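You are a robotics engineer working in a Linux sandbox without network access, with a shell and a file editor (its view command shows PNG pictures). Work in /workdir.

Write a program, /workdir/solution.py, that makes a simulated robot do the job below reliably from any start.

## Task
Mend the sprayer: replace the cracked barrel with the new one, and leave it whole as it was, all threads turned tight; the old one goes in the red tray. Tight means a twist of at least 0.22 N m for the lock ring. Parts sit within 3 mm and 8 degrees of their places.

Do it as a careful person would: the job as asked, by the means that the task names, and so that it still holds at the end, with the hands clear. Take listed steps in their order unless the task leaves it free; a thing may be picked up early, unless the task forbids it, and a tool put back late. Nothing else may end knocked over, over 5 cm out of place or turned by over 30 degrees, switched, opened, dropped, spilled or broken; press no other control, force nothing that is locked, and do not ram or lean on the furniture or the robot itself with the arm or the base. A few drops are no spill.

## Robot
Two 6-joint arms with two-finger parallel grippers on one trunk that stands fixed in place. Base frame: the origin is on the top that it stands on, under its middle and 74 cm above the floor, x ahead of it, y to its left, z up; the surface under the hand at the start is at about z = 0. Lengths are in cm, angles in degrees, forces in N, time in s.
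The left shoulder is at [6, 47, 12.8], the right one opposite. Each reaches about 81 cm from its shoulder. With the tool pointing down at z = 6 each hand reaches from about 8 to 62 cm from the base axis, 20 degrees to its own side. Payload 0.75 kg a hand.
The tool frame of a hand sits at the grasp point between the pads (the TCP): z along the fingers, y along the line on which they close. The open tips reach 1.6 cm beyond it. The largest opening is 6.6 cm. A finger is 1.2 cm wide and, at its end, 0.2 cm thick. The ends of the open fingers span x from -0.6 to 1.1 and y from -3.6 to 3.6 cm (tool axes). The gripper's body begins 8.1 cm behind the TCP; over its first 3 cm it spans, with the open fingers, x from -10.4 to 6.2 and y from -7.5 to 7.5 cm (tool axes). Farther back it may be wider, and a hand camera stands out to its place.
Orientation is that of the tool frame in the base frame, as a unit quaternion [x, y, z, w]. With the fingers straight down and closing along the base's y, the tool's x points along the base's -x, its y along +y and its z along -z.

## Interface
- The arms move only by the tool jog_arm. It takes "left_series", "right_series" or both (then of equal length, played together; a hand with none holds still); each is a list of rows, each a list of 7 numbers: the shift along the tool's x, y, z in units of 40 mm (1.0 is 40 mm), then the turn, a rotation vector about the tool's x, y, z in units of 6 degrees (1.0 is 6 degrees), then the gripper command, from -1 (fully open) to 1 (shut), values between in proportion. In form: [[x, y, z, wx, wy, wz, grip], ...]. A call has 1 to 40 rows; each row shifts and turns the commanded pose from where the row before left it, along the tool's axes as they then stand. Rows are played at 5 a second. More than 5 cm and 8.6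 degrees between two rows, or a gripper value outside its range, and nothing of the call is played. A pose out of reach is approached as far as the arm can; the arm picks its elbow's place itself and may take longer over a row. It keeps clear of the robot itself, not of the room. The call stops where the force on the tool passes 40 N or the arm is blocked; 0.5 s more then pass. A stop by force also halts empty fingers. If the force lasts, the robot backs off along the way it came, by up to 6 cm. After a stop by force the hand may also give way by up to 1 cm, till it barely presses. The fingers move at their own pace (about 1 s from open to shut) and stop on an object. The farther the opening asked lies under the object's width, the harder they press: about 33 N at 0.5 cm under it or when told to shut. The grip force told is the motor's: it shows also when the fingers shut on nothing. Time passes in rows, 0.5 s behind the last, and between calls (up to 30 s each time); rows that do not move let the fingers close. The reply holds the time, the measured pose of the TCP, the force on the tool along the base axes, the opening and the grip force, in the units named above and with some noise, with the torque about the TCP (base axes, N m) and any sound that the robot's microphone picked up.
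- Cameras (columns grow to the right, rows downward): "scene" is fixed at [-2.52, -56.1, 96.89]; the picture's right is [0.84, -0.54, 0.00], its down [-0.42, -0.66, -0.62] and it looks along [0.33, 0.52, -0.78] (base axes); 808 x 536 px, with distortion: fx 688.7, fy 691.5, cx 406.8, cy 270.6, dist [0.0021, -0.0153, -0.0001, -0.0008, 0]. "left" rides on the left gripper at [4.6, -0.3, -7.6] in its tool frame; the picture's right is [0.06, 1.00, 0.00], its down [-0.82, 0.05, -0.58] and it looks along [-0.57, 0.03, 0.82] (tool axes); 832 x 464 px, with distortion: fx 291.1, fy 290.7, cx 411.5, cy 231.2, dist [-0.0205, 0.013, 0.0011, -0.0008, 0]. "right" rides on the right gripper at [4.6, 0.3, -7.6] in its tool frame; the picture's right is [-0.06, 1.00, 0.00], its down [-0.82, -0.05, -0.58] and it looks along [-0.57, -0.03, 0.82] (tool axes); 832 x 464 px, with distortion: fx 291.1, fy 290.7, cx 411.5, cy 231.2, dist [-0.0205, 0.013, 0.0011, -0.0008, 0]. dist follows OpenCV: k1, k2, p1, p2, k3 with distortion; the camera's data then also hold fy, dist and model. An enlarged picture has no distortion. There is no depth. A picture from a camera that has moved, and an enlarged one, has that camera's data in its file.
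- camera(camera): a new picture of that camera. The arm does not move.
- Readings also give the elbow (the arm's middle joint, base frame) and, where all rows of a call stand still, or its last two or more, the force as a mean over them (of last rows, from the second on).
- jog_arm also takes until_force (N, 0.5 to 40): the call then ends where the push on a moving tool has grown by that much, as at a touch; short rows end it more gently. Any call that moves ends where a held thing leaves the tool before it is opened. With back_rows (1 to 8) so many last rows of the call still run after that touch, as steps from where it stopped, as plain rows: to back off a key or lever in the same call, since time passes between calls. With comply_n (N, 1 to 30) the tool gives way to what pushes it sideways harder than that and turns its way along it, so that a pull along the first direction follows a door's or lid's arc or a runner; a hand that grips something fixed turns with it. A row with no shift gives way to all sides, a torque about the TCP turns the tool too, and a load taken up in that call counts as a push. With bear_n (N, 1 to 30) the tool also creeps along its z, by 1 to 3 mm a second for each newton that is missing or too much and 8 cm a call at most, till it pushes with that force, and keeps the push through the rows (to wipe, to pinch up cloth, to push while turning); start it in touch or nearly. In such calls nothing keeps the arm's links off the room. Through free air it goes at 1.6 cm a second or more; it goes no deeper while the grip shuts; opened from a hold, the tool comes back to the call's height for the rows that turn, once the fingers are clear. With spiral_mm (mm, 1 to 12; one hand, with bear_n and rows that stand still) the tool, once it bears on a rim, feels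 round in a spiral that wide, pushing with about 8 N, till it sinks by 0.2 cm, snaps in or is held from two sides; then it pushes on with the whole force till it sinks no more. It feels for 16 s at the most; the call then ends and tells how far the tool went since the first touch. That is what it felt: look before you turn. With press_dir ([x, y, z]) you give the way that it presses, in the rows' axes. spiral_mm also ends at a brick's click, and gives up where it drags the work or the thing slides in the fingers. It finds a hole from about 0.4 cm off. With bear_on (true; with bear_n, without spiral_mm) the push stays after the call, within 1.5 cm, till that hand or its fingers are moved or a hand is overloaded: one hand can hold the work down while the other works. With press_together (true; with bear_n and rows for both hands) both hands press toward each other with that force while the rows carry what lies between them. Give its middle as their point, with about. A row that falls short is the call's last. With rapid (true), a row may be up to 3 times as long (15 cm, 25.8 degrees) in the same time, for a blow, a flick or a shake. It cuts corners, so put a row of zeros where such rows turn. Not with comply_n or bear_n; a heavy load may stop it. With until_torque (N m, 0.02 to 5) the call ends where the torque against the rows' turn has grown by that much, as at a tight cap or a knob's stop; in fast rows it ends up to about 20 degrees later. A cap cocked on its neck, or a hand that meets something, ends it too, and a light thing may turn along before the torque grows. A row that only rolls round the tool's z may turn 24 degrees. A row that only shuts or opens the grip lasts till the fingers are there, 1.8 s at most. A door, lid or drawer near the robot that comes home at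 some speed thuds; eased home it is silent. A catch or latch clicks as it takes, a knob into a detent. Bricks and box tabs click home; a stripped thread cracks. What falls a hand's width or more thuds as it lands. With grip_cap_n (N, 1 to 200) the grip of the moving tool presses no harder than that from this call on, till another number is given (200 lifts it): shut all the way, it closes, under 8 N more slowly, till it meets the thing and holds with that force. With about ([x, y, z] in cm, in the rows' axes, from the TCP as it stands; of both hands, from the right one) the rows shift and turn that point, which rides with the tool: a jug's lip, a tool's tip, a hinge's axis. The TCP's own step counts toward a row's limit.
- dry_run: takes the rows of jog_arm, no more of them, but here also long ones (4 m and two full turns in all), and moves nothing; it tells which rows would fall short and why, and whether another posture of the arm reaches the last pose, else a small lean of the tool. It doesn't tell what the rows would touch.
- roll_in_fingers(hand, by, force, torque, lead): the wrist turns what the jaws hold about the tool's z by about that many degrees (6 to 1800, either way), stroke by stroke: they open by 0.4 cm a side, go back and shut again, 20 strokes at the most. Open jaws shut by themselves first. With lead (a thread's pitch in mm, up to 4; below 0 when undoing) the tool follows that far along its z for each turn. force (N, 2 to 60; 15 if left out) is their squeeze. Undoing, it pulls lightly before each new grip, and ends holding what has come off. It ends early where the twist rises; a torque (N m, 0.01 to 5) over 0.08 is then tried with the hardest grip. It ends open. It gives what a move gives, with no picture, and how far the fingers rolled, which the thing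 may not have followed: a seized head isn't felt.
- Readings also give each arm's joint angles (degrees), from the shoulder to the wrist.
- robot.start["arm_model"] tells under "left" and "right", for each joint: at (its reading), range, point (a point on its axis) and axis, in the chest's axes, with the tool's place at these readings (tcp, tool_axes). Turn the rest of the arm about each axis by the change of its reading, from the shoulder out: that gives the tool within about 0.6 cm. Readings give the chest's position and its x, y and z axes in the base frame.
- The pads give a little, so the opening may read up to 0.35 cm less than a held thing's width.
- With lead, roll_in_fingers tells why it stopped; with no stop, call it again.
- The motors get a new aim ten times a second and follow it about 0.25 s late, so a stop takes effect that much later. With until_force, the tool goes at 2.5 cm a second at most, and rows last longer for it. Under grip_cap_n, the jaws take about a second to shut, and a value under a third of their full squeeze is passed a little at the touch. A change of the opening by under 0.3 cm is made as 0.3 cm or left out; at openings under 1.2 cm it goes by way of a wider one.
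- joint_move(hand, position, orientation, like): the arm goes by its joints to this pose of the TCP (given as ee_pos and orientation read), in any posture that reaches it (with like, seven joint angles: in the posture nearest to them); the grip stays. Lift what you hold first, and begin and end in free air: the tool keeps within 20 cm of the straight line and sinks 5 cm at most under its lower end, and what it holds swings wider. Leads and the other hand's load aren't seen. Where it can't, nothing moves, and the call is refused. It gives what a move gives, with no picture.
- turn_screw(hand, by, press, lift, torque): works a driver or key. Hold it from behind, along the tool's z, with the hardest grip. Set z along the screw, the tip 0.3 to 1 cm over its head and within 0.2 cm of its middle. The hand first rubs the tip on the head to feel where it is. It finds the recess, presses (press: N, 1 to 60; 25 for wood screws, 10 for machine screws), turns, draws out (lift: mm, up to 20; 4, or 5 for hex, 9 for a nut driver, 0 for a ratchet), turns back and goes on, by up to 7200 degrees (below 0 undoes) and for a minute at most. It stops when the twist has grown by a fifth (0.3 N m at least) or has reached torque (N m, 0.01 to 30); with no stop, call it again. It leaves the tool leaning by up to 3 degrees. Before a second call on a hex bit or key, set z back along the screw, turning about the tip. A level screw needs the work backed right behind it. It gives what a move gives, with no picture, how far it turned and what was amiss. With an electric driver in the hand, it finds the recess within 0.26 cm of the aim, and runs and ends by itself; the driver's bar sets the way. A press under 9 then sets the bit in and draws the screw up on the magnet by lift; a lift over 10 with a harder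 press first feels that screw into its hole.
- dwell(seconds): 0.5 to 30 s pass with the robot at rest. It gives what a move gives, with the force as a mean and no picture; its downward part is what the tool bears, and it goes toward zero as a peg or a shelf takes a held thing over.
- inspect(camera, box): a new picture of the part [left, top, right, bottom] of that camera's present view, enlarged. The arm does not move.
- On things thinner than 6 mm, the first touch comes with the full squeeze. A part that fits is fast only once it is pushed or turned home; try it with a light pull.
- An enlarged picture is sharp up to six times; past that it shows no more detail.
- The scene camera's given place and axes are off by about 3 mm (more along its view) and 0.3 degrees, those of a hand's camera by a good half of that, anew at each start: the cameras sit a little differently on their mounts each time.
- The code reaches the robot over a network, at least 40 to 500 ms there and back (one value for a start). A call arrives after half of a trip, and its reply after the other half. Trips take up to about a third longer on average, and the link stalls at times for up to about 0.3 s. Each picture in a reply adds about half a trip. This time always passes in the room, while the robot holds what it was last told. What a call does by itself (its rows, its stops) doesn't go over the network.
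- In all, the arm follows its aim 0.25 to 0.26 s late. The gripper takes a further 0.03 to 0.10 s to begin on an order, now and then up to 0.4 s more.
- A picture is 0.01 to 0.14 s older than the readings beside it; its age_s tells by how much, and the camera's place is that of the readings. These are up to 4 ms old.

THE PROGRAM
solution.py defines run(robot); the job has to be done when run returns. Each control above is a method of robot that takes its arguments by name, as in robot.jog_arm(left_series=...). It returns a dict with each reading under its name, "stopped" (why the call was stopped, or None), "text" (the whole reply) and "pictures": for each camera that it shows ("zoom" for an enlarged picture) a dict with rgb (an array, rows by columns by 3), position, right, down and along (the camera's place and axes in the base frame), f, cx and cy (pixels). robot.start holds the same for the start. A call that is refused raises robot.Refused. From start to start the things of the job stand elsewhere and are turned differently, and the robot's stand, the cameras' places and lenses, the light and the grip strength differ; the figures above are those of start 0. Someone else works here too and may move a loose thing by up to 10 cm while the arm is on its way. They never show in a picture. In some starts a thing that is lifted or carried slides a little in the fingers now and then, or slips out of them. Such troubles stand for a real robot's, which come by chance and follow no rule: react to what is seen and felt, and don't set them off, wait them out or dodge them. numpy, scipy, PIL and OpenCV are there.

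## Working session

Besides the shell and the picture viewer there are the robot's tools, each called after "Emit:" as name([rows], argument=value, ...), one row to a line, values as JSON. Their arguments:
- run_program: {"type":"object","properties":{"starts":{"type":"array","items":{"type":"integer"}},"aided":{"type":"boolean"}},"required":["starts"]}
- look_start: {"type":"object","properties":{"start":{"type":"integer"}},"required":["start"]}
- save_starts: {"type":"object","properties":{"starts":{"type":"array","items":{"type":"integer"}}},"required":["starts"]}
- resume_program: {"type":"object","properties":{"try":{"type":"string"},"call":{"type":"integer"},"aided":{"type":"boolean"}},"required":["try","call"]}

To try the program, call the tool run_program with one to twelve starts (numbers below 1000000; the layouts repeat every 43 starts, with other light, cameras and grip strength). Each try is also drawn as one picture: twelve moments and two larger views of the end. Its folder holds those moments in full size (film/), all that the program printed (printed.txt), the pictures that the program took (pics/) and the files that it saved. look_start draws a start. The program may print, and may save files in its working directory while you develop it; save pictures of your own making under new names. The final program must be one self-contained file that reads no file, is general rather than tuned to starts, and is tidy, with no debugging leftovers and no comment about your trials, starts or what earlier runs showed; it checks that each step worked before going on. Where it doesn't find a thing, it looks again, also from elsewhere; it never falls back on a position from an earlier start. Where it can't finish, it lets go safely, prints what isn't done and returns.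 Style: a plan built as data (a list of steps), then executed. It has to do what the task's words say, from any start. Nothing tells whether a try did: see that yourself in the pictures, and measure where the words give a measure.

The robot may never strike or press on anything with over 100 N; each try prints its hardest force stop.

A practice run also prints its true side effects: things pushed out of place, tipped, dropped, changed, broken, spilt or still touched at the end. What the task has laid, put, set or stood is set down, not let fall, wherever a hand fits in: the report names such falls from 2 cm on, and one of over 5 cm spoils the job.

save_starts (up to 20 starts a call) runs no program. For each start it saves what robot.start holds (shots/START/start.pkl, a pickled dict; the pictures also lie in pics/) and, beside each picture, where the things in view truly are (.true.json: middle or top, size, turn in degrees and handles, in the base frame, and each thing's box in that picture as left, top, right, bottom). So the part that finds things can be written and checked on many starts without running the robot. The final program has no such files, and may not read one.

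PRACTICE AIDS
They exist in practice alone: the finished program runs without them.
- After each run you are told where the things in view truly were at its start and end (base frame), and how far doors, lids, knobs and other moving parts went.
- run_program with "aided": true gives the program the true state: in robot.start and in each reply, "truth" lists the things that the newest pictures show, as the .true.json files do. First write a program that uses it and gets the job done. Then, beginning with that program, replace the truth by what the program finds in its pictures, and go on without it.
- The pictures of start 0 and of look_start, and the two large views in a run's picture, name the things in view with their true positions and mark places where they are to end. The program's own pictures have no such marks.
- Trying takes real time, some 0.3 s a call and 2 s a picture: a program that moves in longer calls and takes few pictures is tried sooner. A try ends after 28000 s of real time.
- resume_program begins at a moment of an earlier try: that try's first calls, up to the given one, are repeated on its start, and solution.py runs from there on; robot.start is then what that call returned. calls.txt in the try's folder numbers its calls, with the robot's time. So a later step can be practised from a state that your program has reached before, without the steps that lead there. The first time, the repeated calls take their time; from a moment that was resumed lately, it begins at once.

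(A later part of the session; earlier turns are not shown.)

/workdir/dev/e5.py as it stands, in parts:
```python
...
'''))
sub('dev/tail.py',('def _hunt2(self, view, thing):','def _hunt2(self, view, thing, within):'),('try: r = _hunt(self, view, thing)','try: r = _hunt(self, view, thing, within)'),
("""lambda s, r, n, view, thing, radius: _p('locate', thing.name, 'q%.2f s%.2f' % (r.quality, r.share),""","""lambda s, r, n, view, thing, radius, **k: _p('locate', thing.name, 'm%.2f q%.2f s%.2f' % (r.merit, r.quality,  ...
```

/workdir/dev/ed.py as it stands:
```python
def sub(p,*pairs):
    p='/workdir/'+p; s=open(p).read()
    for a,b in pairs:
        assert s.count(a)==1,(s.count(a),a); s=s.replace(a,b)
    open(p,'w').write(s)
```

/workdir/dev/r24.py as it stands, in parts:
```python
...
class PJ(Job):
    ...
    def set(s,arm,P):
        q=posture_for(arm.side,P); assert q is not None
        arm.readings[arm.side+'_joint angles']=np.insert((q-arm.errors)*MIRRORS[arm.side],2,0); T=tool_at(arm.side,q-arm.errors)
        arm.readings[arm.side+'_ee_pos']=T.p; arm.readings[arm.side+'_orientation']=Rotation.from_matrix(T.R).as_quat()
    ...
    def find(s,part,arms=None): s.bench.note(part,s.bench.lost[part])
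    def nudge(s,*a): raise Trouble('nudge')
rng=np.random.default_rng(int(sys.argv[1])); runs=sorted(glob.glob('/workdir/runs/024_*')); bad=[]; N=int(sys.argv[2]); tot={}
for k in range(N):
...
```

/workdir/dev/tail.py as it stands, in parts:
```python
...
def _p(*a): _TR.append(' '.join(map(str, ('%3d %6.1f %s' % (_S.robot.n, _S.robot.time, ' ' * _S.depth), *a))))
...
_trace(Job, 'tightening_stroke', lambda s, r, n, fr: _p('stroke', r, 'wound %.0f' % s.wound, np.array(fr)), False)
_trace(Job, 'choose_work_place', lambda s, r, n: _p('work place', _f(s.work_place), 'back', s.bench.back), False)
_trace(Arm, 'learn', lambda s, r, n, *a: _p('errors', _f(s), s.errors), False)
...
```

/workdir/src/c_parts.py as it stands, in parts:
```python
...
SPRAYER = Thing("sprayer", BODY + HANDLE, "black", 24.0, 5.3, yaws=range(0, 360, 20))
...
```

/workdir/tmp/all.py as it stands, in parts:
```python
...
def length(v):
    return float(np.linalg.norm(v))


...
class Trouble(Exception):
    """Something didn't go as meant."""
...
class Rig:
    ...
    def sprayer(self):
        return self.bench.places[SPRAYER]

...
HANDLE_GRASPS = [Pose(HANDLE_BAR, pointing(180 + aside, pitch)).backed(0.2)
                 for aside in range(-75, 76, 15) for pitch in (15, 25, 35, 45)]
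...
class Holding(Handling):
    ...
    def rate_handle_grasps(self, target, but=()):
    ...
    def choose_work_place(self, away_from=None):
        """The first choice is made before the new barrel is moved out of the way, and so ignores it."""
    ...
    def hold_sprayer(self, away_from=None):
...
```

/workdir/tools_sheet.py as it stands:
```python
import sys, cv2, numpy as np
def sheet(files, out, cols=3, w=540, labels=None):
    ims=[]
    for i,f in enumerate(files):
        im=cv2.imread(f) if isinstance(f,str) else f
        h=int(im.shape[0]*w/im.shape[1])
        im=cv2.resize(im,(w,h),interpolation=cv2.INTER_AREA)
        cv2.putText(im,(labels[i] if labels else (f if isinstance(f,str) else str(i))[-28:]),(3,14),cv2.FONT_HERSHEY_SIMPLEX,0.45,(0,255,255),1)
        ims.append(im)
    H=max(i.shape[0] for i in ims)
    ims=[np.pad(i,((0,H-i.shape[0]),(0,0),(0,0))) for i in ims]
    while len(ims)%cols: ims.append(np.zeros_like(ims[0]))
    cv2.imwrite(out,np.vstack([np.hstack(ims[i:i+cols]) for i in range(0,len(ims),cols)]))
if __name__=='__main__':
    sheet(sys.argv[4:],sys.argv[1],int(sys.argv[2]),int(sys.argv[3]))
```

```bash
cd /workdir; cat src/i_handling.py src/j_sprayer.py
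```

```text
# ---------------------------------------------------------------- picking up and setting down

HANDY = 2.5  # the most awkwardness of a spot where a part is left to wait
HANDLE_OPENING = 5.0


def comings(tool):
    """The poses that the hand passes as it comes to a part on the table and leaves."""
    return [tool.backed(7), tool, tool.raised(6)]


def opening_for(part):
    return min(OPEN, part.width + 3.0)


def can_stand(hold):
    return hold.axis[2] < -0.1


def best_way(ways):
    return max(ways, key=lambda way: way[0], default=(-np.inf, None))


class Handling(Rig):
    """Carrying the round parts, with the fingers always closing along the part's own y."""

    work_place = None

    def grasps(self, arm, part, leans):
        """The best way to take a part from the table at each lean: (rating, the part's pose, grasp)."""
        ways = []
        askew = [(90, roll) for roll in (25, -25, 155, -155) if 90 in leans]
        for lean, roll in [*itertools.product(leans, (0, 180)), *askew]:
            grasp = part.grasp(lean, roll)
            angles = [angle for angle in range(-180, 180, 15) if lean or not roll]
            places = [self.bench.places[part].turned(angle) for angle in angles]
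            able = [k for k, place in enumerate(places) if abs(place.R[2, 1]) < 0.1 and (place @ grasp).axis[2] < -0.2]
            ratings = self.rate(arm, [comings(places[k] @ grasp) for k in able], [part], opening_for(part))
            ratings += [0.6 * (angles[k] == 0) - lean / 100 - bool(roll % 180) for k in able]
            if able and np.isfinite(ratings.max()):
                ways.append((ratings.max(), places[able[ratings.argmax()]], grasp))
        return sorted(ways, key=lambda way: -way[0])

    def awkwardness(self, part, spots):
        """How ill some spots on the table suit a part that is to wait for the left hand."""
        reach = self.left.reach_to(spots)
        work, sprayer = (np.linalg.norm((spots - pose.p)[:, :2], axis=1) for pose in (self.work_place, self.sprayer))
        crowd = np.minimum(self.bench.distances(spots + 9 * UP, [part]), self.bench.distances(spots, [part]) + 3)
        return (0.03 * work + 0.25 * (reach - 46).clip(0) + 0.25 * (25 - reach).clip(0)
                + 0.25 * (18 - np.minimum(work, sprayer)).clip(0) + 0.25 * (11 - crowd).clip(0)
                + 0.08 * (10 - spots[:, 0]).clip(0))

    def ways_down(self, arm, part, hold, places, costs, into=None):
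        """The best of some poses to set a part down in: (rating, pose)."""
        tools = [place @ hold.inverse() for place in places]
        ratings = self.rate(arm, [comings(tool) for tool in tools], [part, into], opening_for(part)) - costs
        return ratings.max(), places[ratings.argmax()]

    def parking(self, arm, part, hold, haste=0.0):
        """Where on the bare table an arm can best leave a part: (rating, pose). It is left upright if the
        fingers came from its top end, else lying so that they can. `haste` is the cost of each centimetre of the way."""
        spots = GRID[::2, ::2].reshape(-1, 3)
        bare = self.bench.bare_within[cells(spots)]
        able = (bare > part.radius + 1) & (self.bench.distances(spots, [part]) > part.radius + 3)
        able &= arm.reach_to(spots) < 57 + 20 * length(hold.axis[:2])
        spots = spots[able]
        awkwardness = self.awkwardness(part, spots)
        costs = awkwardness + (awkwardness > 0.9 * HANDY) + 0.3 * (part.radius + 4 - bare[able]).clip(0)
        costs += haste * np.linalg.norm((spots - arm.pose.p)[:, :2], axis=1)
        tilt = 0 if can_stand(hold) else 90
        order = np.argsort(costs)[:400]
        for some in (order[first:first + 20] for first in range(0, len(order), 20)):
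            places = [part.resting(*spot[:2], tilt, yaw) for spot in spots[some] for yaw in range(0, 360, 30)]
            drawbacks = costs[some].repeat(12)
            if tilt:
                next_takes = [comings(place @ part.grasp(55)) for place in places]
                drawbacks += ROOMY - self.rate(arm, next_takes, [part], opening_for(part))
            way = self.ways_down(arm, part, hold, places, drawbacks)
            if np.isfinite(way[0]):
                return way
        return -np.inf, None

    def close_on(self, arm, part, grasp):
        arm.shut(part.squeeze)
        if arm.read("grip_width") > part.width + 0.3 and grasp.axis[2] < -0.8:
            arm.open(opening_for(part))
            arm.settle(arm.pose.raised(0.35), 0.15)
            arm.shut(part.squeeze)
        if not arm.grips(part.width):
            raise Trouble(f"the fingers didn't close on the {part.name}")
        arm.hold = part.hold_after(grasp)

    def pick_up(self, arm, part, place, grasp):
        self.bench.places[part] = place
        arm.opening = opening_for(part)
        self.travel(arm, (place @ grasp).backed(7))
        for radius, back in ((3.0, 3.2), (0.8, 0.0)):
            if not self.watch(arm, part, radius):
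                self.bench.lose(part)
            seen = self.bench.places.get(part)
            if not seen or length(seen.p - place.p) > 4 or angle_between(seen.axis, place.axis) > 25:
                raise Trouble(f"the {part.name} isn't where it was")
            place = self.bench.places[part] = Pose(seen.p, swing(place.axis, seen.axis) @ place.R)
            goal = (place @ grasp).backed(back)
            arm.move(goal.backed(1.0))
            arm.settle(goal, 0.2 + 0.1 * back)
        self.close_on(arm, part, grasp)
        self.bench.places.pop(part)
        arm.load = part
        arm.move(arm.pose.raised(4))

    def way_to_take(self, part, destination):
        """The arm, the part's pose and the grasp that best suit `destination`, which rates an arm
        and its hold as `parking` does; None if there are none. Grasps that can stand the part up come first."""
        for leans in ([lean for lean in part.holds if lean < 90], [lean for lean in part.holds if lean >= 90]):
            rating, way = best_way([
                (rating + destination(arm, part, part.hold_after(grasp))[0] - 5 * bool(arm.load), (arm, place, grasp))
                for arm in self.arms for rating, place, grasp in self.grasps(arm, part, leans)[:5]])
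            if np.isfinite(rating):
                return way
        return None

    def check_hold(self, arm, view, free=True):
        """See how the load now sits in the fingers: it may have slid between them or, if it hangs free, swung."""
        if not arm.holds_part:
            raise Trouble(f"the {arm.load.name} has slipped")
        fits, step = [], 4 + 25 / arm.load.height
        for drop, swung in itertools.product((0, 0.9), (0, step, -step, 2 * step, -2 * step) if free else (0,)):
            guess = (arm.pose @ Pose(PAD, turn([0, swung, 0])) @ Pose(-PAD) @ arm.hold).raised(-drop)
            fits.append(fit_outline(view, arm.load.shape, guess, arm.pose(PAD), (0.3, 0.35, 4 if free else 1, 0.1), 0.8,
                                    self.bench.placed()))
            if fits[0].quality > 0.85:
                break
        fit = max(fits, key=lambda fit: fit.support + 3 * (fit is fits[0]))
        if fit:
            arm.hold = arm.pose.inverse() @ fit.pose

    def set_down(self, arm, place):
        """Lower the load, from over its place, till it rests there, and leave it."""
        part = arm.load
        arm.settle((place @ arm.hold.inverse()).raised(1.3), 0.4)
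        arm.creep(-UP, 3.0, 3.0)
        if not arm.holds_part or abs(arm.load_pose.p[2] - place.p[2]) > 1.2:
            raise Trouble(f"the {part.name} didn't come to rest")
        self.bench.places[part] = as_it_rests(part, arm.load_pose)
        arm.load = None
        arm.open(opening_for(part))
        arm.move(arm.pose.backed(6))
        if not self.sight(arm, part, 1.5):
            self.bench.lose(part)

    def park(self, arm, haste=0.0):
        place = self.parking(arm, arm.load, arm.hold, haste)[1]
        if place is None:
            raise Trouble(f"there is no room to set the {arm.load.name} down")
        self.travel(arm, (place @ arm.hold.inverse()).raised(4))
        self.check_hold(arm, self.view(arm))
        self.set_down(arm, place)


# ---------------------------------------------------------------- holding the sprayer

HANDLE_GRASPS = [Pose(HANDLE_BAR, pointing(180 + aside, pitch)).backed(0.2)
                 for aside in range(-75, 76, 15) for pitch in (15, 25, 35, 45)]
# What the right hand has to keep out of: the sprayer but for its bar, and the left hand turning over it.
ROUND_THE_HANDLE = BODY + HANDLE[:2] + lathe("black", (15, 3.5), (22.5, 7.0), (22.5, 11.0), (45, 11.0))


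def on_table(pose):
    return standing(*pose.p[:2], pose.yaw)


class Holding(Handling):
    """The right hand slides the sprayer to where the left can work on it from above, and steadies it."""

    first_place = steadying = None  # where the sprayer stood, and the right hand's pose as it steadies it

    def survey(self):
        for arm in self.arms:
            self.go_home(arm)
        self.overlook(SPRAYER, TRAY, NEW_BARREL)
        for arm in (self.right, self.left):
            self.find(SPRAYER, [arm])
        self.find(TRAY, [self.left])
        self.find(NEW_BARREL)
        self.overlook()

    def room_for_sprayer(self, spots, but=()):
        return np.minimum(self.bench.free_within[cells(spots)] + 0.5,
                          self.bench.distances(spots + UP, [SPRAYER, *but])) - SPRAYER.radius

    def scraping(self, targets):
        """By how much the sprayer would come too near something on its straight way to each target."""
        start = self.sprayer.p * (1, 1, 0)
        way = start + np.linspace(0, 1, 16)[:, None, None] * (targets - start)
        room = self.room_for_sprayer(way, [NEW_BARREL] * (self.work_place is None))
        wanted = np.minimum(2.0, room[0] + 0.2 * np.linalg.norm(way - start, axis=2))
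        return (wanted - room).max(axis=0).clip(0)

    def rate_handle_grasps(self, target, but=()):
        arm, rows = self.right, []
        for grasp in HANDLE_GRASPS:
            rows.append([(self.sprayer @ grasp).backed(7)]
                        + [self.sprayer.toward(target, share) @ grasp for share in np.linspace(0, 1, 5)])
        ratings = self.rate(arm, rows, [SPRAYER, *but], HANDLE_OPENING)
        for k in np.flatnonzero(np.isfinite(ratings)):
            balls = arm.balls(postures_for(arm.side, rows[k])[-1], HANDLE_OPENING)[0]
            gaps = distance_to(ROUND_THE_HANDLE, target, balls[:, :3]) - balls[:, 3]
            room = min(gaps[:10].min() + 1.5, gaps[10:].min())
            ratings[k] += (min(room, ROOMY) - ROOMY if room > 1 else -np.inf) - abs(HANDLE_GRASPS[k].axis[1])
        return ratings

    def choose_work_place(self, away_from=None):
        """The first choice is made before the new barrel is moved out of the way, and so ignores it."""
        spots = np.vstack([self.sprayer.p * (1, 1, 0), GRID[::2, ::2].reshape(-1, 3)])
        reach = self.left.reach_to(spots)
        headroom = np.minimum(self.bench.distances(spots + 27 * UP, [SPRAYER]), self.bench.room_at(spots + 27 * UP))
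        spots = spots[(reach > 28) & (reach < 45.5) & (headroom > 13)]
        costs = (0.1 * np.linalg.norm(spots - self.sprayer.p, axis=1) + 2 * self.scraping(spots)
                 + 0.4 * (self.left.reach_to(spots) - 41).clip(0))
        if away_from:
            costs += 0.6 * (20 - distance_to(away_from.shape, self.bench.places[away_from], spots)).clip(0)
        cases = [(cost + abs(turned) / 30, *spot[:2], self.sprayer.yaw + turned)
                 for cost, spot in zip(costs, spots) for turned in (0, -35, 35, -70, 70)]
        ways = []
        for cost, *place in sorted(cases)[:300]:
            if best_way(ways)[0] > ROOMY - 1 - cost:
                break
            ratings = self.rate_handle_grasps(standing(*place), [NEW_BARREL] * (self.work_place is None))
            ways.append((ratings.max() - cost, standing(*place)))
        if not np.isfinite(best_way(ways)[0]):
            raise Trouble("there is no place where both hands reach the sprayer")
        self.work_place = best_way(ways)[1]

    def grip_handle(self):
        self.right.shut(200)
        if not self.right.grips(HANDLE_WIDTH):
            raise Trouble("the fingers didn't close on the sprayer's handle")
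        self.right.load, self.steadying = SPRAYER, self.right.pose

    def slide(self, target):
        arm, start = self.right, on_table(self.sprayer)
        grasp = start.inverse() @ arm.pose
        legs = int(np.divide(start.gap(target), (5, 15)).max()) + 1
        for share in np.arange(1, legs + 1) / legs:
            arm.move(start.toward(target, share) @ grasp)
            self.bench.places[SPRAYER], self.steadying = on_table(arm.pose @ grasp.inverse()), arm.pose
            if not arm.grips(HANDLE_WIDTH):
                raise Trouble("the sprayer's handle has slipped")

    def sight_sprayer(self, radius):
        view = self.sight(self.left, SPRAYER, radius)
        if not view:
            raise Trouble("the left hand's camera doesn't find the sprayer")
        return view

    def stand_afresh(self):
        """Let the sprayer come to rest on its foot under the left hand's camera, and grip it as it stands."""
        self.right.open(HANDLE_OPENING)
        self.sight_sprayer(3.0)
        self.grip_handle()

    def take_handle(self, target):
        """Grip the handle in the way that best suits a slide to `target`."""
        arm, planned, ratings = self.right, self.sprayer, self.rate_handle_grasps(target)
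        if not np.isfinite(ratings.max()):
            raise Trouble("the right hand doesn't get to the sprayer's handle")
        grasp = HANDLE_GRASPS[ratings.argmax()]
        arm.opening = HANDLE_OPENING
        self.travel(arm, (planned @ grasp).backed(7))
        if not self.watch(arm, SPRAYER, 3.0) or not self.sprayer.is_near(planned, 3.0, 15):
            raise Trouble("the sprayer isn't where it was")
        self.first_place = self.first_place or on_table(self.sprayer)
        arm.move((self.sprayer @ grasp).backed(2.5))
        arm.settle(self.sprayer @ grasp, 0.2)
        self.grip_handle()

    def let_go_of_sprayer(self):
        if self.right.load is SPRAYER:
            self.right.load = None
            self.right.open(HANDLE_OPENING)
            self.right.move(self.right.pose.backed(7))

    def hold_sprayer(self, away_from=None):
        if self.right.load is SPRAYER:
            return
        self.go_home(self.left)
        self.overlook()
        self.choose_work_place(away_from)
        self.take_handle(self.work_place)
        self.slide(self.work_place)
        self.go_to_look(self.left, SPRAYER, self.sprayer(SPRAYER.middle))
        self.stand_afresh()
        if self.left.reach_to(self.sprayer.p) > 47:
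            self.let_go_of_sprayer()
            raise Trouble("the sprayer didn't come along")

    def take_for(self, part, destination):
        """Pick a part up for a destination, first getting the right hand and the sprayer out of the way
        if that is needed. Returns the arm that has it."""
        way = self.way_to_take(part, destination)
        if not way and self.right.load is SPRAYER:
            self.let_go_of_sprayer()
            way = self.way_to_take(part, destination)
        if not way and distance_to(part.shape, self.bench.places[part], self.sprayer.p[None])[0] < 18:
            self.hold_sprayer(away_from=part)
            self.let_go_of_sprayer()
            way = self.way_to_take(part, destination)
        if not way:
            self.bench.lose(part)
            raise Trouble(f"the {part.name} is out of the hands' reach")
        arm, place, grasp = way
        if arm is self.right:
            self.let_go_of_sprayer()
        self.pick_up(arm, part, place, grasp)
        return arm

    def is_at_hand(self, part):
        place = self.bench.places[part]
        return (place.tilt < 10 and bool(self.grasps(self.left, part, [0]))
                and (self.right.load is SPRAYER or self.awkwardness(part, place.p[None])[0] < HANDY))

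    def bring(self, part):
        """Get a part to stand upright where the left hand can take it from above. That may take
        the right hand first, or laying it on its side if it is upside down."""
        for _ in range(5):
            if part not in self.bench.places:
                self.find(part)
            if self.is_at_hand(part):
                return
            self.park(self.take_for(part, self.parking))
        raise Trouble(f"the {part.name} doesn't get within the left hand's reach")

    def put_sprayer_back(self):
        """Slide it to where it stood, or as far as that way is still free."""
        self.go_home(self.left)
        self.overlook(TRAY)
        way = [on_table(self.sprayer).toward(self.first_place, share) for share in np.linspace(0, 1, 20)]
        room = self.bench.distances(np.array([place.p for place in way]) + UP, [SPRAYER])
        blocked = np.flatnonzero(room < min(room[0], SPRAYER.radius) - 1)
        target = way[max(blocked[0] - 4, 0) if len(blocked) else -1]
        if not self.sprayer.is_near(target, 2.0, 8):
            if self.right.load is not SPRAYER:
                self.take_handle(target)
            self.slide(target)
        self.let_go_of_sprayer()
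        self.find(SPRAYER, [self.right])
        if not self.sprayer.is_near(target, 3.0, 18):
            raise Trouble("the sprayer isn't back in its place")
```

```bash
cd /workdir; cat src/k_job.py; cat dev/mock.py
```

```text
# ---------------------------------------------------------------- the job

WIND, STROKE = 150, 280  # how far the wrist is wound back for a stroke of the ring, and the stroke
COCKED_BEFORE = 420  # a ring that binds before it has turned so far is cocked on its thread
TIGHT_TWIST, BINDING_TWIST = 0.33, 0.18  # N m, over the wrist's own friction
OVERHEAD = 29.0  # a height at which the fingers clear whatever may stand in the sprayer
ATTEMPTS = 6


class Job(Holding):
    """Taking the pump apart and putting it together, with the left hand from above.
    Each step begins with no part in hand, and may be begun again after a mishap."""

    wound = THREAD_TURN  # how far the lock ring is on its thread

    def seat_of(self, part):
        return part.seat + (part is RING) * THREAD_PITCH * np.clip(THREAD_TURN - self.wound, 0, THREAD_TURN) / 360

    def in_line(self, height, wind=0):
        """A part's pose on the sprayer's axis. Unless the wrist is to be wound, it is always turned the same way
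        to the sprayer, with the fingers square on a barrel's facets."""
        heading = bearing(self.work_place.p - self.left.shoulder)
        square = ((heading - self.work_place.yaw) // FACET + 0.5) * FACET
        return (self.sprayer @ Pose(height * UP)).turned(heading + wind - self.sprayer.yaw if wind else square)

    def load_height(self):
        return (self.sprayer.inverse() @ self.left.load_pose).p[2]

    def come_over(self, pose):
        """Bring the left hand over the sprayer and see that it stands square on its foot."""
        self.travel(self.left, pose)
        view = self.sight_sprayer(2.0)
        if self.sprayer.tilt > 1.5 or self.sprayer.p[2] > 0.35:
            self.stand_afresh()
            view = self.sight_sprayer(1.5)
        return view

    def grip_in_sprayer(self, part, wind=0):
        """Bring the open fingers down round a part that is in the sprayer, and shut them."""
        def goal():
            return self.in_line(self.bench.fitted[part], wind) @ grasp

        self.hold_sprayer()
        arm, top = self.left, max(height + each.height for each, height in self.bench.fitted.items())
        grasp = part.grasp().shifted(-part.grasp().p * (1, 1, 0) * (part is RING))
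        over = top + 2.4 - goal().p[2]
        arm.opening = OPEN
        self.come_over(goal().raised(over + 1.5))
        arm.move(goal().raised(over))
        self.sight_sprayer(0.8)
        arm.move(goal().raised(1.0))
        arm.settle(goal(), 0.2)
        self.close_on(arm, part, grasp)

    def leave_in_sprayer(self, part, height):
        self.left.load, self.bench.fitted[part] = None, height
        self.left.open()
        self.left.move(self.left.pose.raised(min(5, OVERHEAD - self.left.pose.p[2])))

    def eases_to(self, height, slack):
        """Creep along the sprayer's axis till the load's foot is within `slack` of a height. Where it binds,
        turn it to and fro, ever farther: a barrel passes the neck only with its facets in line."""
        arm, sense = self.left, np.sign(height - self.load_height())
        way = sense * self.sprayer.axis
        for _ in range(5):
            arm.creep(way, abs(height - self.load_height()) + slack, 4.0)
            if sense * (height - self.load_height()) < slack:
                return True
            if not any(arm.bear(4.0, 1.4, way, 4.0 * k * (-1) ** k) > 0.45 for k in range(1, 9)):
                break
        return False

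    def lift_out(self, part):
        self.left.load = part
        self.bench.fitted.pop(part, None)
        if self.load_height() < part.mouth and not self.eases_to(part.mouth + 0.1, 0.1):
            self.leave_in_sprayer(part, self.load_height())
            raise Trouble(f"the {part.name} sticks in the sprayer")
        self.left.move(self.left.pose.raised(max(part.mouth + 2.5 - self.load_height(), 0)))

    def spot_in_sprayer(self, view, part):
        """Note at what height a view shows a part in the sprayer: in its seat, caught above it, or not there."""
        self.bench.fitted.pop(part, None)
        fits, seat = [], self.seat_of(part)
        for height in np.arange(seat, part.mouth + 0.5, 0.8):
            guess = self.sprayer @ Pose(height * UP)
            fit = fit_outline(view, part.shape, guess, guess(part.middle), (0.2, 0.3, 3, 0.1), 0.6, self.bench.placed())
            middle = self.sprayer.inverse()(fit.pose(part.middle)) - part.middle
            if fit.quality > 0.7 and length(middle[:2]) < 0.8:
                seated = abs(middle[2] - seat) < 0.3 + 0.035 * part.height and fit.pose.tilt < 6
                fits.append((fit.quality + 0.1 * seated, seat if seated else middle[2]))
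        if fits:
            self.bench.fitted[part] = max(fits)[1]

    def look_for(self, part):
        """Find a part that has got away: it has fallen into the sprayer, or else onto the table."""
        if part not in self.bench.fitted and part not in self.bench.places:
            if length((self.bench.lost.get(part, self.sprayer).p - self.sprayer.p)[:2]) < 9:
                self.hold_sprayer()
                self.spot_in_sprayer(self.come_over(self.in_line(part.mouth + 2) @ part.grasp()), part)
            if part not in self.bench.fitted:
                self.find(part)

    def draw_out(self, part):
        self.grip_in_sprayer(part)
        self.lift_out(part)

    def remove(self, part):
        self.look_for(part)
        if part in self.bench.fitted:
            self.draw_out(part)
            self.park(self.left)

    def turn_ring(self, angle, rate, **options):
        """Returns whether a stop on torque came."""
        start = self.left.posture[5]
        try:
            return self.left.roll(angle, rate, **options)
        finally:
            self.wound += self.left.posture[5] - start
            self.bench.fitted[RING] = self.seat_of(RING)

    def wind_back(self, sense):
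        self.left.roll(-sense * WIND - self.left.posture[5])

    def ring_comes_off(self):
        """Lift the gripped ring a little and see whether it comes by itself. If not, let it down again."""
        arm, start = self.left, self.left.pose
        arm.load, height = RING, self.bench.fitted.pop(RING)
        arm.move(start.raised(1.8).turned(STROKE - 2 * WIND), CREEP)
        self.check_hold(arm, self.sight_sprayer(1.5), free=False)
        if self.load_height() > height + 0.6:
            return True
        arm.move(Pose(start.p, arm.pose.R), CREEP)
        return False

    def unscrew(self):
        self.look_for(RING)
        while RING in self.bench.fitted:
            if self.wound < -3 * STROKE:
                self.wound = 0
                raise Trouble("the lock ring doesn't come off")
            self.grip_in_sprayer(RING, -WIND)
            self.turn_ring(-30, 3.0)
            self.turn_ring(30 - STROKE, 14.0)
            if self.wound < -60 and self.ring_comes_off():
                self.lift_out(RING)
                return self.park(self.left)
            self.leave_in_sprayer(RING, self.seat_of(RING))
            self.wind_back(-1)

    def place_in_tray(self, arm, part, hold):
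        """Where in the tray an arm can best stand a part: (rating, pose)."""
        cases = list(itertools.product((0, -1.5, 1.5), (0, -3.5, 3.5), range(0, 360, 30)))
        return self.ways_down(arm, part, hold, [self.bench.places[TRAY] @ standing(*case, TRAY_FLOOR) for case in cases],
                              [0.2 * length(case[:2]) for case in cases], into=TRAY)

    def put_in_tray(self, arm):
        for _ in range(3):
            tray = self.bench.places[TRAY]
            rating, place = self.place_in_tray(arm, arm.load, arm.hold)
            if not np.isfinite(rating):
                break
            self.travel(arm, (place @ arm.hold.inverse()).raised(6))
            view = self.watch(arm, TRAY, 3.0)
            if not view:
                self.find(TRAY, [arm])
            elif length((self.bench.places[TRAY].p - tray.p)[:2]) < 2:
                self.check_hold(arm, view)
                return self.set_down(arm, place.shifted((self.bench.places[TRAY].p - tray.p) * (1, 1, 0)))
        raise Trouble(f"the {arm.side} hand doesn't get to the tray")

    def is_in_tray(self, part):
        self.find(TRAY)
        self.find(part)
        middle = self.bench.places[TRAY].inverse()(self.bench.places[part](part.middle))
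        return (np.abs(middle) < (3.8, 6.3, 6.8)).all()

    def keep_in_tray(self, part):
        for _ in range(3):
            if self.is_in_tray(part):
                return
            self.put_in_tray(self.take_for(part, self.place_in_tray))
        raise Trouble(f"the {part.name} doesn't stay in the tray")

    def discard(self, part):
        self.look_for(part)
        if part in self.bench.fitted:
            self.draw_out(part)
            self.put_in_tray(self.left)
        self.keep_in_tray(part)

    def insert(self, part):
        """Line the load up with the sprayer's axis and lower it till it bears on its seat.
        Where it lands higher, try again a little aside."""
        def goal(height):
            return self.in_line(height).shifted(aside) @ arm.hold.inverse()

        arm, seat = self.left, self.seat_of(part)
        for count in range(5):
            aside = spin(137 * count) @ (0.06 * count, 0, 0)
            self.check_hold(arm, self.come_over(goal(part.mouth + 2.5)))
            arm.settle(goal(part.mouth + 1.8), 0.3)
            self.check_hold(arm, self.sight_sprayer(0.6))
            arm.settle(goal(part.mouth + 0.9), 0.13)
            if self.eases_to(seat, 0.55):
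                return self.leave_in_sprayer(part, seat)
            self.lift_out(part)
        raise Trouble(f"the {part.name} doesn't go in")

    def take_from_table(self, part):
        self.bring(part)
        self.hold_sprayer()
        rating, *way = best_way(self.grasps(self.left, part, [0]))
        if not np.isfinite(rating):
            self.let_go_of_sprayer()
            raise Trouble(f"the right hand is in the way of the {part.name}")
        self.pick_up(self.left, part, *way)

    def install(self, part):
        self.look_for(part)
        if part not in self.bench.fitted:
            self.take_from_table(part)
        elif self.bench.fitted[part] != self.seat_of(part):
            self.draw_out(part)
        else:
            return
        self.insert(part)
        self.spot_in_sprayer(self.sight_sprayer(0.8), part)
        if self.bench.fitted.get(part) != self.seat_of(part):
            raise Trouble(f"the {part.name} isn't in its seat")

    def resists(self, twist):
        """Turn the ring on by single degrees to see whether its twist rises so far."""
        for _ in range(35):
            self.turn_ring(1.0, 1.0)
            if self.left.twist > twist:
                return True
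        return False

    def tightening_stroke(self, frictions):
        """Turn the ring on, pressing it onto its thread at first, later slowly. Returns whether it has come to a stop."""
        arm = self.left
        while arm.posture[5] < STROKE - WIND - 10:
            early, left = self.wound < COCKED_BEFORE, STROKE - WIND - arm.posture[5]
            if early:
                stopped = self.turn_ring(min(left, 70), 10.0, until_torque=0.14, bear_n=3.0)
            else:
                stopped = self.turn_ring(min(left, 45), 3.0, until_torque=0.12)
            friction = np.median(frictions) if frictions else 0.1
            if not stopped and arm.twist < friction + 0.15:
                frictions.append(arm.twist)
            elif self.resists(friction + (BINDING_TWIST if early else TIGHT_TWIST)):
                return True
        return False

    def tighten(self):
        self.install(RING)
        self.wound, frictions = max(self.wound, 0), []
        while self.wound < THREAD_TURN + 2 * STROKE:
            self.grip_in_sprayer(RING, WIND)
            stopped = self.tightening_stroke(frictions)
            self.leave_in_sprayer(RING, self.seat_of(RING))
            if stopped and self.wound > COCKED_BEFORE:
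                return
            if stopped:
                break
            self.wind_back(1)
        self.wound = min(self.wound, THREAD_TURN)
        self.unscrew()
        raise Trouble("the lock ring didn't run true on its thread")

    def stand_clear(self):
        for arm in self.arms:
            self.go_home(arm)

    def recover(self):
        """After a mishap: the sprayer is let down, a part that is still in hand is set down, and empty fingers draw back."""
        if self.right.load is SPRAYER and self.right.pose.gap(self.steadying)[0] > 2:
            self.right.move(self.steadying)
        for arm in self.arms:
            over_sprayer = arm is self.left and self.work_place and length((arm.pose.p - self.sprayer.p)[:2]) < 5
            if arm.holds_part:
                if over_sprayer:
                    self.lift_out(arm.load)
                arm.move(arm.pose.raised(max(3 - arm.load_pose.p[2], 0)))
                self.overlook()
                self.park(arm, haste=0.1)
            elif arm.load is not SPRAYER or not arm.grips(HANDLE_WIDTH):
                if isinstance(arm.load, Part):
                    self.bench.lost[arm.load] = arm.load_pose
                arm.load = None
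                arm.open()
                if over_sprayer or arm.pose.p[2] < 21:
                    arm.move(arm.pose.backed(OVERHEAD - arm.pose.p[2] if over_sprayer else 5))
        if self.right.load is not SPRAYER:
            self.find(SPRAYER)

    def give_up(self):
        for step in (self.recover, self.let_go_of_sprayer, self.stand_clear):
            try:
                step()
            except Trouble as trouble:
                print("while letting go:", trouble)


PLAN = [
    ("look over the table", Job.survey),
    ("choose a place to work", Job.choose_work_place),
    ("bring the new barrel within reach", Job.bring, NEW_BARREL),
    ("slide the sprayer there and steady it", Job.hold_sprayer),
    ("take off the dosing cup", Job.remove, CUP),
    ("take out the plunger", Job.remove, PLUNGER),
    ("unscrew the lock ring", Job.unscrew),
    ("put the cracked barrel in the red tray", Job.discard, OLD_BARREL),
    ("put in the new barrel", Job.install, NEW_BARREL),
    ("put on the lock ring", Job.install, RING),
    ("turn the lock ring tight", Job.tighten),
    ("put in the plunger", Job.install, PLUNGER),
    ("put on the dosing cup", Job.install, CUP),
    ("slide the sprayer back", Job.put_sprayer_back),
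    ("see that the cracked barrel is still in the tray", Job.keep_in_tray, OLD_BARREL),
    ("take the hands clear", Job.stand_clear),
]


def carry_out(job, steps):
    for index, (name, action, *arguments) in enumerate(steps):
        for attempt in range(ATTEMPTS):
            try:
                if attempt:
                    job.recover()
                action(job, *arguments)
                break
            except Trouble as trouble:
                print(f"{name}: {trouble}")
        else:
            job.give_up()
            print("not done:", "; ".join(step[0] for step in steps[index:]))
            return
        print("done:", name)


def run(robot):
    carry_out(Job(robot), PLAN)
"""kinematic mock: exact arms, perfect sight, synthetic chart; tests the planner.  mock.py starts [-v] [-j seed]"""
import sys,os
os.environ['OMP_NUM_THREADS']='1'; os.environ['OPENBLAS_NUM_THREADS']='1'
from load import *
import traceback
V='-v' in sys.argv
EXTRA={4:('red tray',(31.7,7.3),-112),11:('red tray',(32.6,5.6),-84),12:('red tray',(28,12),-98)}
class Mock:
    class Refused(Exception): pass
    def __init__(s,n,seed=0):
        s.start=st=start(n); s.T=T=truths(n); s.q={h:qof(st,h) for h in('left','right')}; s.w={h:6.6 for h in s.q}; s.t=0; s.calls=0; s.pics=0; s.jm=0; s.worst=(9,'')
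        if n in EXTRA and 'red tray' not in T: T['red tray']=dict(centre=[*EXTRA[n][1],1.2],yaw=EXTRA[n][2])
        s.true={SPRAYER:standing(*T['hand sprayer']['centre'][:2],T['hand sprayer']['yaw']),TRAY:standing(*T['red tray']['centre'][:2],T['red tray']['yaw'])}
        b=T['barrel']; s.true[NEW_BARREL]=NEW_BARREL.resting(*b['centre'][:2],90 if b['tilt']>45 else 0,{5:180,17:90}.get(n,0))
        v=View(st['pictures']['scene']); b=Bench(); b.places=dict(s.true)
        for h in s.q: v.block_by_balls(arm_balls(h,s.q[h],6.6)[0]+(0,0,0,.6))
        b.chart(v,'scene'); g=np.where(b.charts['scene']==UNSEEN,BARE,b.charts['scene'])
        for k,t in T.items():
            if k.startswith(('trap','lure')): g[np.hypot(GRID_X-t['centre'][0],GRID_Y-t['centre'][1])<t['size'][0]/2+1]=WHITE if 'bucket' in k else CLUTTER
        s.g=g
        if seed:
            r=np.random.default_rng(seed*100+n)
            for _ in range(1000):
                th=[NEW_BARREL,NEW_BARREL,TRAY,SPRAYER][r.integers(4)]; p=s.true[th]; c=p(th.middle)+np.r_[r.uniform(-9,9,2),0]
                q=th.resting(*c[:2],[0,90][r.random()<.6],r.uniform(0,360)) if th is NEW_BARREL else standing(*c[:2],p.yaw+r.uniform(-35,35))
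                b.places={k:x for k,x in s.true.items() if k is not th}; b.charts['scene']=g; b.back=47; b.redraw()
                pts=q(np.vstack([so.outline(vec(0,0,50),1.)[0] for so in th.shape]))
                if b.distances(pts).min()>1.5 and b.free_within[cells(pts)].min()>0.9 and pts[:,0].min()>3: s.true[th]=q; s.note='%s->%s t%.0f'%(th.name,c.round(),q.tilt); break
    def reply(s):
        r={'stopped':None,'text':''}
        for h,q in s.q.items():
            P=tool_at(h,q); r.update({h+'_ee_pos':P.p,h+'_orientation':Rotation.from_matrix(P.R).as_quat(),h+'_joint angles':np.insert(q*MIRRORS[h],2,0),h+'_grip_width':s.w[h],h+'_moment':-(.6 if hasattr(s,'job') and s.job.wound>700 else .05)*P.axis})
        return r
    def jog_arm(s,**k):
        h='left' if 'left_series' in k else 'right'; arm=getattr(s.job,h); s.calls+=1; s.t+=.7
        for r in k[h+'_series']:
            r=np.array(r); s.t+=.2
            assert length(r[:3])*4<=5 and (length(r[3:6])*6<=8.6 or (not r[:5].any() and abs(r[5])<=4)),r
            P=tool_at(h,s.q[h])@Pose(r[:3]*4,turn(r[3:6]*6))
            if 'press_dir' in k: P=P@Pose(np.array(k['press_dir'])*.08*k['bear_n'])
            if isinstance(arm.load,Part):
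                f=P@arm.hold; d=f(arm.load.middle)-s.true[SPRAYER].p
                floor=(15.2 if arm.load is RING else arm.load.seat) if length(d[:2])<2 else (0 if f.tilt<45 else 1.5)
                if f.p[2]<floor: P=P.raised(floor-f.p[2])
            W=[JOINT_LOW.copy(),JOINT_HIGH.copy()]; JOINT_LOW[:]-=6; JOINT_HIGH[:]+=6.5
            q=posture_for(h,P); JOINT_LOW[:],JOINT_HIGH[:]=W
            if q is None: return {**s.reply(),'stopped':'out of reach'}
            assert abs(q-s.q[h]).max()<45,(q,s.q[h])
            s.q[h]=q; s.w[h]=(1-r[6])*3.3 if r[6]<1 else s.width if s.w[h]>4.9 or s.w[h]>s.width+2 else s.w[h]
            if arm.load and arm.hold and (arm.load is not SPRAYER or r[6]==1): s.true[arm.load]=P@arm.hold
        return {**s.reply(),'stopped':'torque' if 'until_torque' in k and s.job.wound>700 else None}
    def joint_move(s,hand,position,orientation,like):
        s.jm+=1; s.t+=4; q=posture_for(hand,Pose(position,Rotation.from_quat(orientation).as_matrix()).raised(-.8),np.delete(like,2)*MIRRORS[hand]); s.q[hand]=q; return s.reply()
class MJ(Job):
    def view(s,arm=None): s.robot.pics+=1; return 1
    def sight(s,arm,thing,radius): s.robot.pics+=1; s.bench.note(thing,as_it_rests(thing,s.robot.true[thing])); return 1
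    def overlook(s,*things):
        s.robot.pics+=1
        for t in things: s.bench.places[t]=s.robot.true[t]
        s.bench.charts['scene']=s.robot.g; s.bench.redraw()
    def check_hold(s,arm,view,free=True): pass
    def close_on(s,arm,part,grasp): s.robot.width=part.width; Job.close_on(s,arm,part,grasp); s.story.append('%s%d'%(arm.side[0].upper(),round(180-angle_between(grasp.axis,UP)))) if part is NEW_BARREL else 0
    def grip_handle(s): s.robot.width=1.4; Job.grip_handle(s); s.right.hold=s.right.pose.inverse()@s.robot.true[SPRAYER]
    def spot_in_sprayer(s,v,p): s.bench.fitted[p]=s.seat_of(p)
    def set_down(s,arm,place): s.story.append('%s(%.0f,%.0f)'%(arm.load.name.split()[-1][:2],*place.p[:2])); Job.set_down(s,arm,place)
    def route(s,arm,*ends):
        t=time.time(); c=Job.route(s,arm,*ends); s.robot.jm=max(s.robot.jm,time.time()-t)
        if c is not None: s.sf=[max(s.shortfall(arm,c[k:k+2],ends) for k in range(len(c)-1))]
        return c
    def cross(s,arm,goal):
        s.sf=[]; Job.cross(s,arm,goal); s.robot.worst=min(s.robot.worst,(-min(s.sf),s.step))
        if V: print('   travel',arm.side,goal.p,arm.posture.round(),len(s.sf),min(s.sf))
Arm.camera_view=lambda s,p: 1
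JOINT_PLAY[:]=0
Bench_chart=Bench.chart
Bench.chart=lambda s,v,k: None if v==1 else Bench_chart(s,v,k)
if __name__=='__main__':
  a=[x for x in sys.argv[1:] if x!='-v']; seeds=eval(a[1]) if len(a)>1 else [0]
  for seed in seeds:
    for n in eval(a[0]):
        m=Mock(n,seed); m.start={**m.start,**m.reply()}; j=m.job=MJ(m); j.story=[]; t0=time.time(); o='ok'
        try:
            for k,(name,act,*args) in enumerate(PLAN):
                j.step=k
                if V: print(name)
                getattr(j,act.__name__)(*args)
                if act.__name__=='hold_sprayer': g=j.right.hold.inverse(); j.story.append('S(%.0f,%.0f)->W(%.0f,%.0f) r%.0f a%.0f p%.0f'%(*j.first_place.p[:2],*j.work_place.p[:2],j.left.reach_to(j.work_place.p),wrap(bearing(g.axis)-180),angle_between(g.axis,UP)-90))
        except Trouble as e: o='TROUBLE step %d %s'%(k,e)
        except Exception: o=traceback.format_exc()
        print(n,seed,getattr(m,'note',''),o,'| t%.0f calls%d pics%d jm%d cpu%.0f worst %.1f@%s |'%(m.t,m.calls,m.pics,m.jm,time.time()-t0,*m.worst),' '.join(j.story),flush=True)
```

```bash
cd /workdir/dev; python3 - <<'E'
from ed import sub
sub('dev/tail.py',("lambda s, r, n: _p('work place'","lambda s, r, n, *a, **k: _p('work place'"))
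sub('dev/r24.py',("    def nudge(s,*a): raise Trouble('nudge')\n","""    def hold_sprayer(s,away_from=None):
        if s.right.load is SPRAYER: return
        s.choose_work_place(away_from); r=s.rate_handle_grasps(s.work_place)
        if not np.isfinite(r.max()): raise Trouble('no handle')
        s.story.append('slide%.0f'%length(s.work_place.p[:2]-s.sprayer.p[:2])); s.bench.places[SPRAYER]=s.work_place; s.set(s.right,s.work_place@HANDLE_GRASPS[r.argmax()]); s.right.load=SPRAYER
"""))
E
(python3 r24.py 1 60 > ../tmp/r24_1.txt 2>&1 &) ; timeout 500 python3 mock.py "range(0,6)"; cat ../tmp/r24_1.txt
```

```text
0 0  ok | t471 calls227 pics66 jm0 cpu10 worst -0.3@13 | R15 ba(10,11) S(31,8)->W(28,13) r40 a0 p15 cu(12,23) pl(32,47) ri(14,1) ba(37,30) L0
1 0  ok | t488 calls227 pics66 jm0 cpu6 worst -0.5@11 | L15 ba(8,21) S(25,7)->W(22,9) r41 a-15 p15 cu(32,47) pl(34,19) ri(28,59) ba(31,33) L0
2 0  ok | t483 calls235 pics66 jm0 cpu5 worst -0.4@5 | R15 ba(10,11) S(44,-8)->W(36,19) r41 a0 p15 cu(18,25) pl(44,35) ri(30,39) ba(23,9) L0
3 0  ok | t478 calls231 pics66 jm0 cpu7 worst -0.4@6 | R25 ba(6,15) S(34,-6)->W(22,9) r41 a-0 p15 cu(28,35) pl(20,27) ri(32,47) ba(33,18) L0
4 0  ok | t483 calls233 pics66 jm0 cpu4 worst -0.4@5 | R25 ba(4,15) S(23,-14)->W(14,7) r41 a0 p15 cu(18,25) pl(30,23) ri(28,35) ba(32,7) L0
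5 0  ok | t474 calls227 pics66 jm0 cpu12 worst -0.7@0 | R55 ba(10,13) S(31,8)->W(28,13) r40 a0 p15 cu(16,25) pl(32,47) ri(14,3) ba(33,31) L0
```

```bash
cd /workdir/dev; cat fits.py; cat load.py; grep -n "hold\b\|hold " ../runs/024_start47/trace.txt | sed -n 1,60p | cut -c1-220; cat ../tmp/r24_1.txt
```

```text
"""fits.py RUN [call numbers...] [-full] -> tmp/a.png overlays of the fits"""
from load import *
RESUME=None;UPTO=None
exec(open('/workdir/dev/tail.py').read()); fit_outline=_fo; Bench.hunt=_hunt
def rundir(n):
    n=str(n).split('.'); return glob.glob('/workdir/runs/%03d_start%s'%(int(n[0]),n[1] if n[1:] else '*'))[0]
def calls(n): return {c[0]:c for c in pickle.load(open(rundir(n)+'/calls.pkl','rb'))}
def fits(n): return _loads(open(rundir(n)+'/fits.pkl','rb').read())
def picture(C,k):
    p=dict(list(C[k][3]['pictures'].values())[0]); p['rgb']=cv2.imdecode(p['rgb'],1); return p
def view_of(C,f):
    v=View(picture(C,f['n'])); v.pose=f['cam']; b=cv2.imdecode(f['blocked'],0).astype(np.float32); b[b==255]=1e3; v.blocked_at=b; return v
if __name__=='__main__':
    n=sys.argv[1]; ks=[int(a) for a in sys.argv[2:] if a[0]!='-']; C=calls(n); ims=[];labels=[]
    full='-full' in sys.argv; W=660 if full or '-big' in sys.argv else 400
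    for f in fits(n):
        if ks and f['n'] not in ks: continue
        ims.append(draw(view_of(C,f),[(f['shape'],f['fit'].pose)],crop=not full,size=W,others=f['others'])); labels.append('%d q%.2f s%.2f'%(f['n'],f['fit'].quality,f['fit'].share))
    sheet(ims,'/workdir/tmp/a.png',min(len(ims),3 if W>400 else 5),W,labels); print(len(ims))
import glob,pickle,sys,json,time
sys.path.insert(0,'/workdir')
def source(upto='z'):
    return ''.join(open(f).read() for f in sorted(glob.glob('/workdir/src/*.py')) if f.split('/')[-1][0]<=upto)
open('/workdir/tmp/all.py','w').write(source())
exec(compile(source(),'/workdir/tmp/all.py','exec'))
np.set_printoptions(precision=2,suppress=True,linewidth=170)
from tools_sheet import sheet
def log(n): return pickle.load(open(glob.glob(f'/workdir/runs/{n:03d}_*')[0]+'/log.pkl','rb'))
def start(s): return pickle.load(open(f'/workdir/shots/{s}/start.pkl','rb'))
def truths(s):
    T={}
    for c in('scene','left','right'):
        for t in json.load(open(f'/workdir/shots/{s}/pics/000_{c}.true.json'))['things']: T[t['name']]=t
    return T
def draw(view,items,crop=True,size=540,others=()):
    im=view.rgb[:,:,::-1].copy(); m=view.blocked_at<999; im[m]=im[m]//4*3+np.array([40,0,0],np.uint8)
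    E=[Edges(view,s,p,others,step=.2) for s,p in items]; px=np.vstack([e.pixels for e in E]+[np.zeros((0,2))])
    lo,hi=(px.min(0),px.max(0)) if crop and len(px) else (np.zeros(2),view.size)
    mid=(lo+hi)/2; w=max(hi[0]-lo[0],(hi[1]-lo[1])*1.33)*(1.15 if crop else 1)+8; k=size/w
    M=np.array([[k,0,size/2-k*mid[0]],[0,k,size*.375-k*mid[1]]]); im=cv2.warpAffine(im,M,(size,int(size*.75)),flags=cv2.INTER_CUBIC)
    for u in px@M[:,:2].T+M[:,2]: cv2.circle(im,(int(u[0]*8),int(u[1]*8)),7 if crop else 4,(0,255,0),-1,cv2.LINE_AA,3)
    return im
def truth(e,name):
    for t in e['truth'] or []:
        if t['name']==name: return t
def qof(st,h): return np.delete(st[h+'_joint angles'],2)*MIRRORS[h]
def tool(st,h): return Pose(st[h+'_ee_pos'],Rotation.from_quat(st[h+'_orientation']).as_matrix())
def draw2(view,shape,pose,size=540,others=()):
    im=view.rgb[:,:,::-1].copy(); im=(255*(im/255.)**.7).astype(np.uint8)
    e=Edges(view,shape,pose,others); px=e.pixels
    scale=view.scale(pose(e.points).mean(axis=0)); tight=max(1.2,.07*scale)
    off,clear=e.offsets(view,2*tight,max(1.5,.05*scale))
    lo,hi=px.min(0),px.max(0); mid=(lo+hi)/2; w=max(hi[0]-lo[0],(hi[1]-lo[1])*1.33)*1.15+8; k=size/w
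    M=np.array([[k,0,size/2-k*mid[0]],[0,k,size*.375-k*mid[1]]]); im=cv2.warpAffine(im,M,(size,int(size*.75)),flags=cv2.INTER_CUBIC)
    for u,o,c in zip(px@M[:,:2].T+M[:,2],off,clear):
        col=(0,0,255) if c<.2 else (0,255,255) if c<.6 else (255,0,255) if abs(o)>1.3*tight else (0,255,0)
        cv2.circle(im,(int(u[0]*8),int(u[1]*8)),10,col,-1,cv2.LINE_AA,3)
    return im
42: 25   57.8    hold q0.83 s0.89 /10 foot [ 3.72 -0.14  3.84] axis [-44.79   0.95 -35.72] mid [23.81 22.92 11.09] TRUE [24.4, 23.2, 10.9] y-132 t3 h 5.82
80: 60  129.9   hold q0.93 s0.67 /1 foot [0.23 0.03 2.34] axis [ -0.16  -0.37 -57.3 ] mid [33.63 28.61  6.  ] TRUE [33.7, 29.2, 6.0] y-21 t1 h 3.78
102: 80  169.8   hold q0.96 s0.70 /1 foot [-0.11 -0.02  9.19] axis [  0.21   0.31 -57.3 ] mid [34.08 18.38  8.41] TRUE [34.2, 19.0, 8.7] y-50 t1 h 3.88
142:122  250.5   hold q0.94 s0.76 /1 foot [ 0.08 -0.09  1.64] axis [ -0.68   0.6  -57.29] mid [13.84  6.45 17.66] TRUE [14.2, 6.9, 17.6] y69 t1 h 16.51
148:127  262.1   hold q0.96 s0.90 /1 foot [ 0.12 -0.01  1.75] axis [  0.55   1.34 -57.28] mid [26.04 32.66  5.8 ] TRUE [26.0, 33.1, 5.7] y-67 t2 h 4.68
172:148  305.3   hold q0.99 s0.89 /1 foot [ 0.12  0.04 11.07] axis [  0.14  -0.15 -57.3 ] mid [31.41  6.16 11.05] TRUE [31.8, 6.7, 11.2] y-42 t1 h 5.84
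199:169  341.8   hold q0.86 s0.89 /1 foot [ 0.26 -0.02 11.14] axis [ -0.72   0.32 -57.29] mid [13.88  6.66 23.72] TRUE [14.3, 6.9, 23.9] y-31 t1 h 18.52
202:171  343.6   hold q0.85 s0.89 /10 foot [ 0.26 -0.02 11.19] axis [ -0.62   0.06 -57.3 ] mid [13.76  6.36 22.86] TRUE [14.2, 6.7, 23.1] y-31 t1 h 17.69
225:190  381.0   hold q0.98 s0.82 /1 foot [ 0.16 -0.01  1.92] axis [  0.71   0.02 -57.3 ] mid [13.79  6.74 21.69] TRUE [14.3, 7.1, 21.7] y-84 t1 h 20.53
228:192  383.4   hold q0.99 s0.81 /1 foot [ 0.23 -0.03  1.86] axis [  0.48   0.07 -57.3 ] mid [13.94  6.28 21.14] TRUE [14.4, 6.6, 21.1] y-84 t1 h 19.97
299:258  501.1   hold q0.96 s0.70 /1 foot [ 0.29 -0.03  8.94] axis [ -0.93   0.14 -57.29] mid [14.06  6.5  25.5 ] TRUE [14.5, 6.8, 25.8] y-66 t2 h 21.13
302:260  503.2   hold q0.94 s0.71 /10 foot [-1.58  0.1   8.27] axis [ 14.71  -0.69 -55.38] mid [14.58  5.79 24.66] TRUE [14.9, 6.8, 24.4] y-69 t1 h 20.46
323:280  540.0    hold q1.00 s0.72 /1 foot [-1.62  0.08  8.15] axis [ 14.78  -0.58 -55.36] mid [22.01 22.96  8.48] TRUE [21.7, 24.1, 8.3] y-49 t18 h 4.04
```

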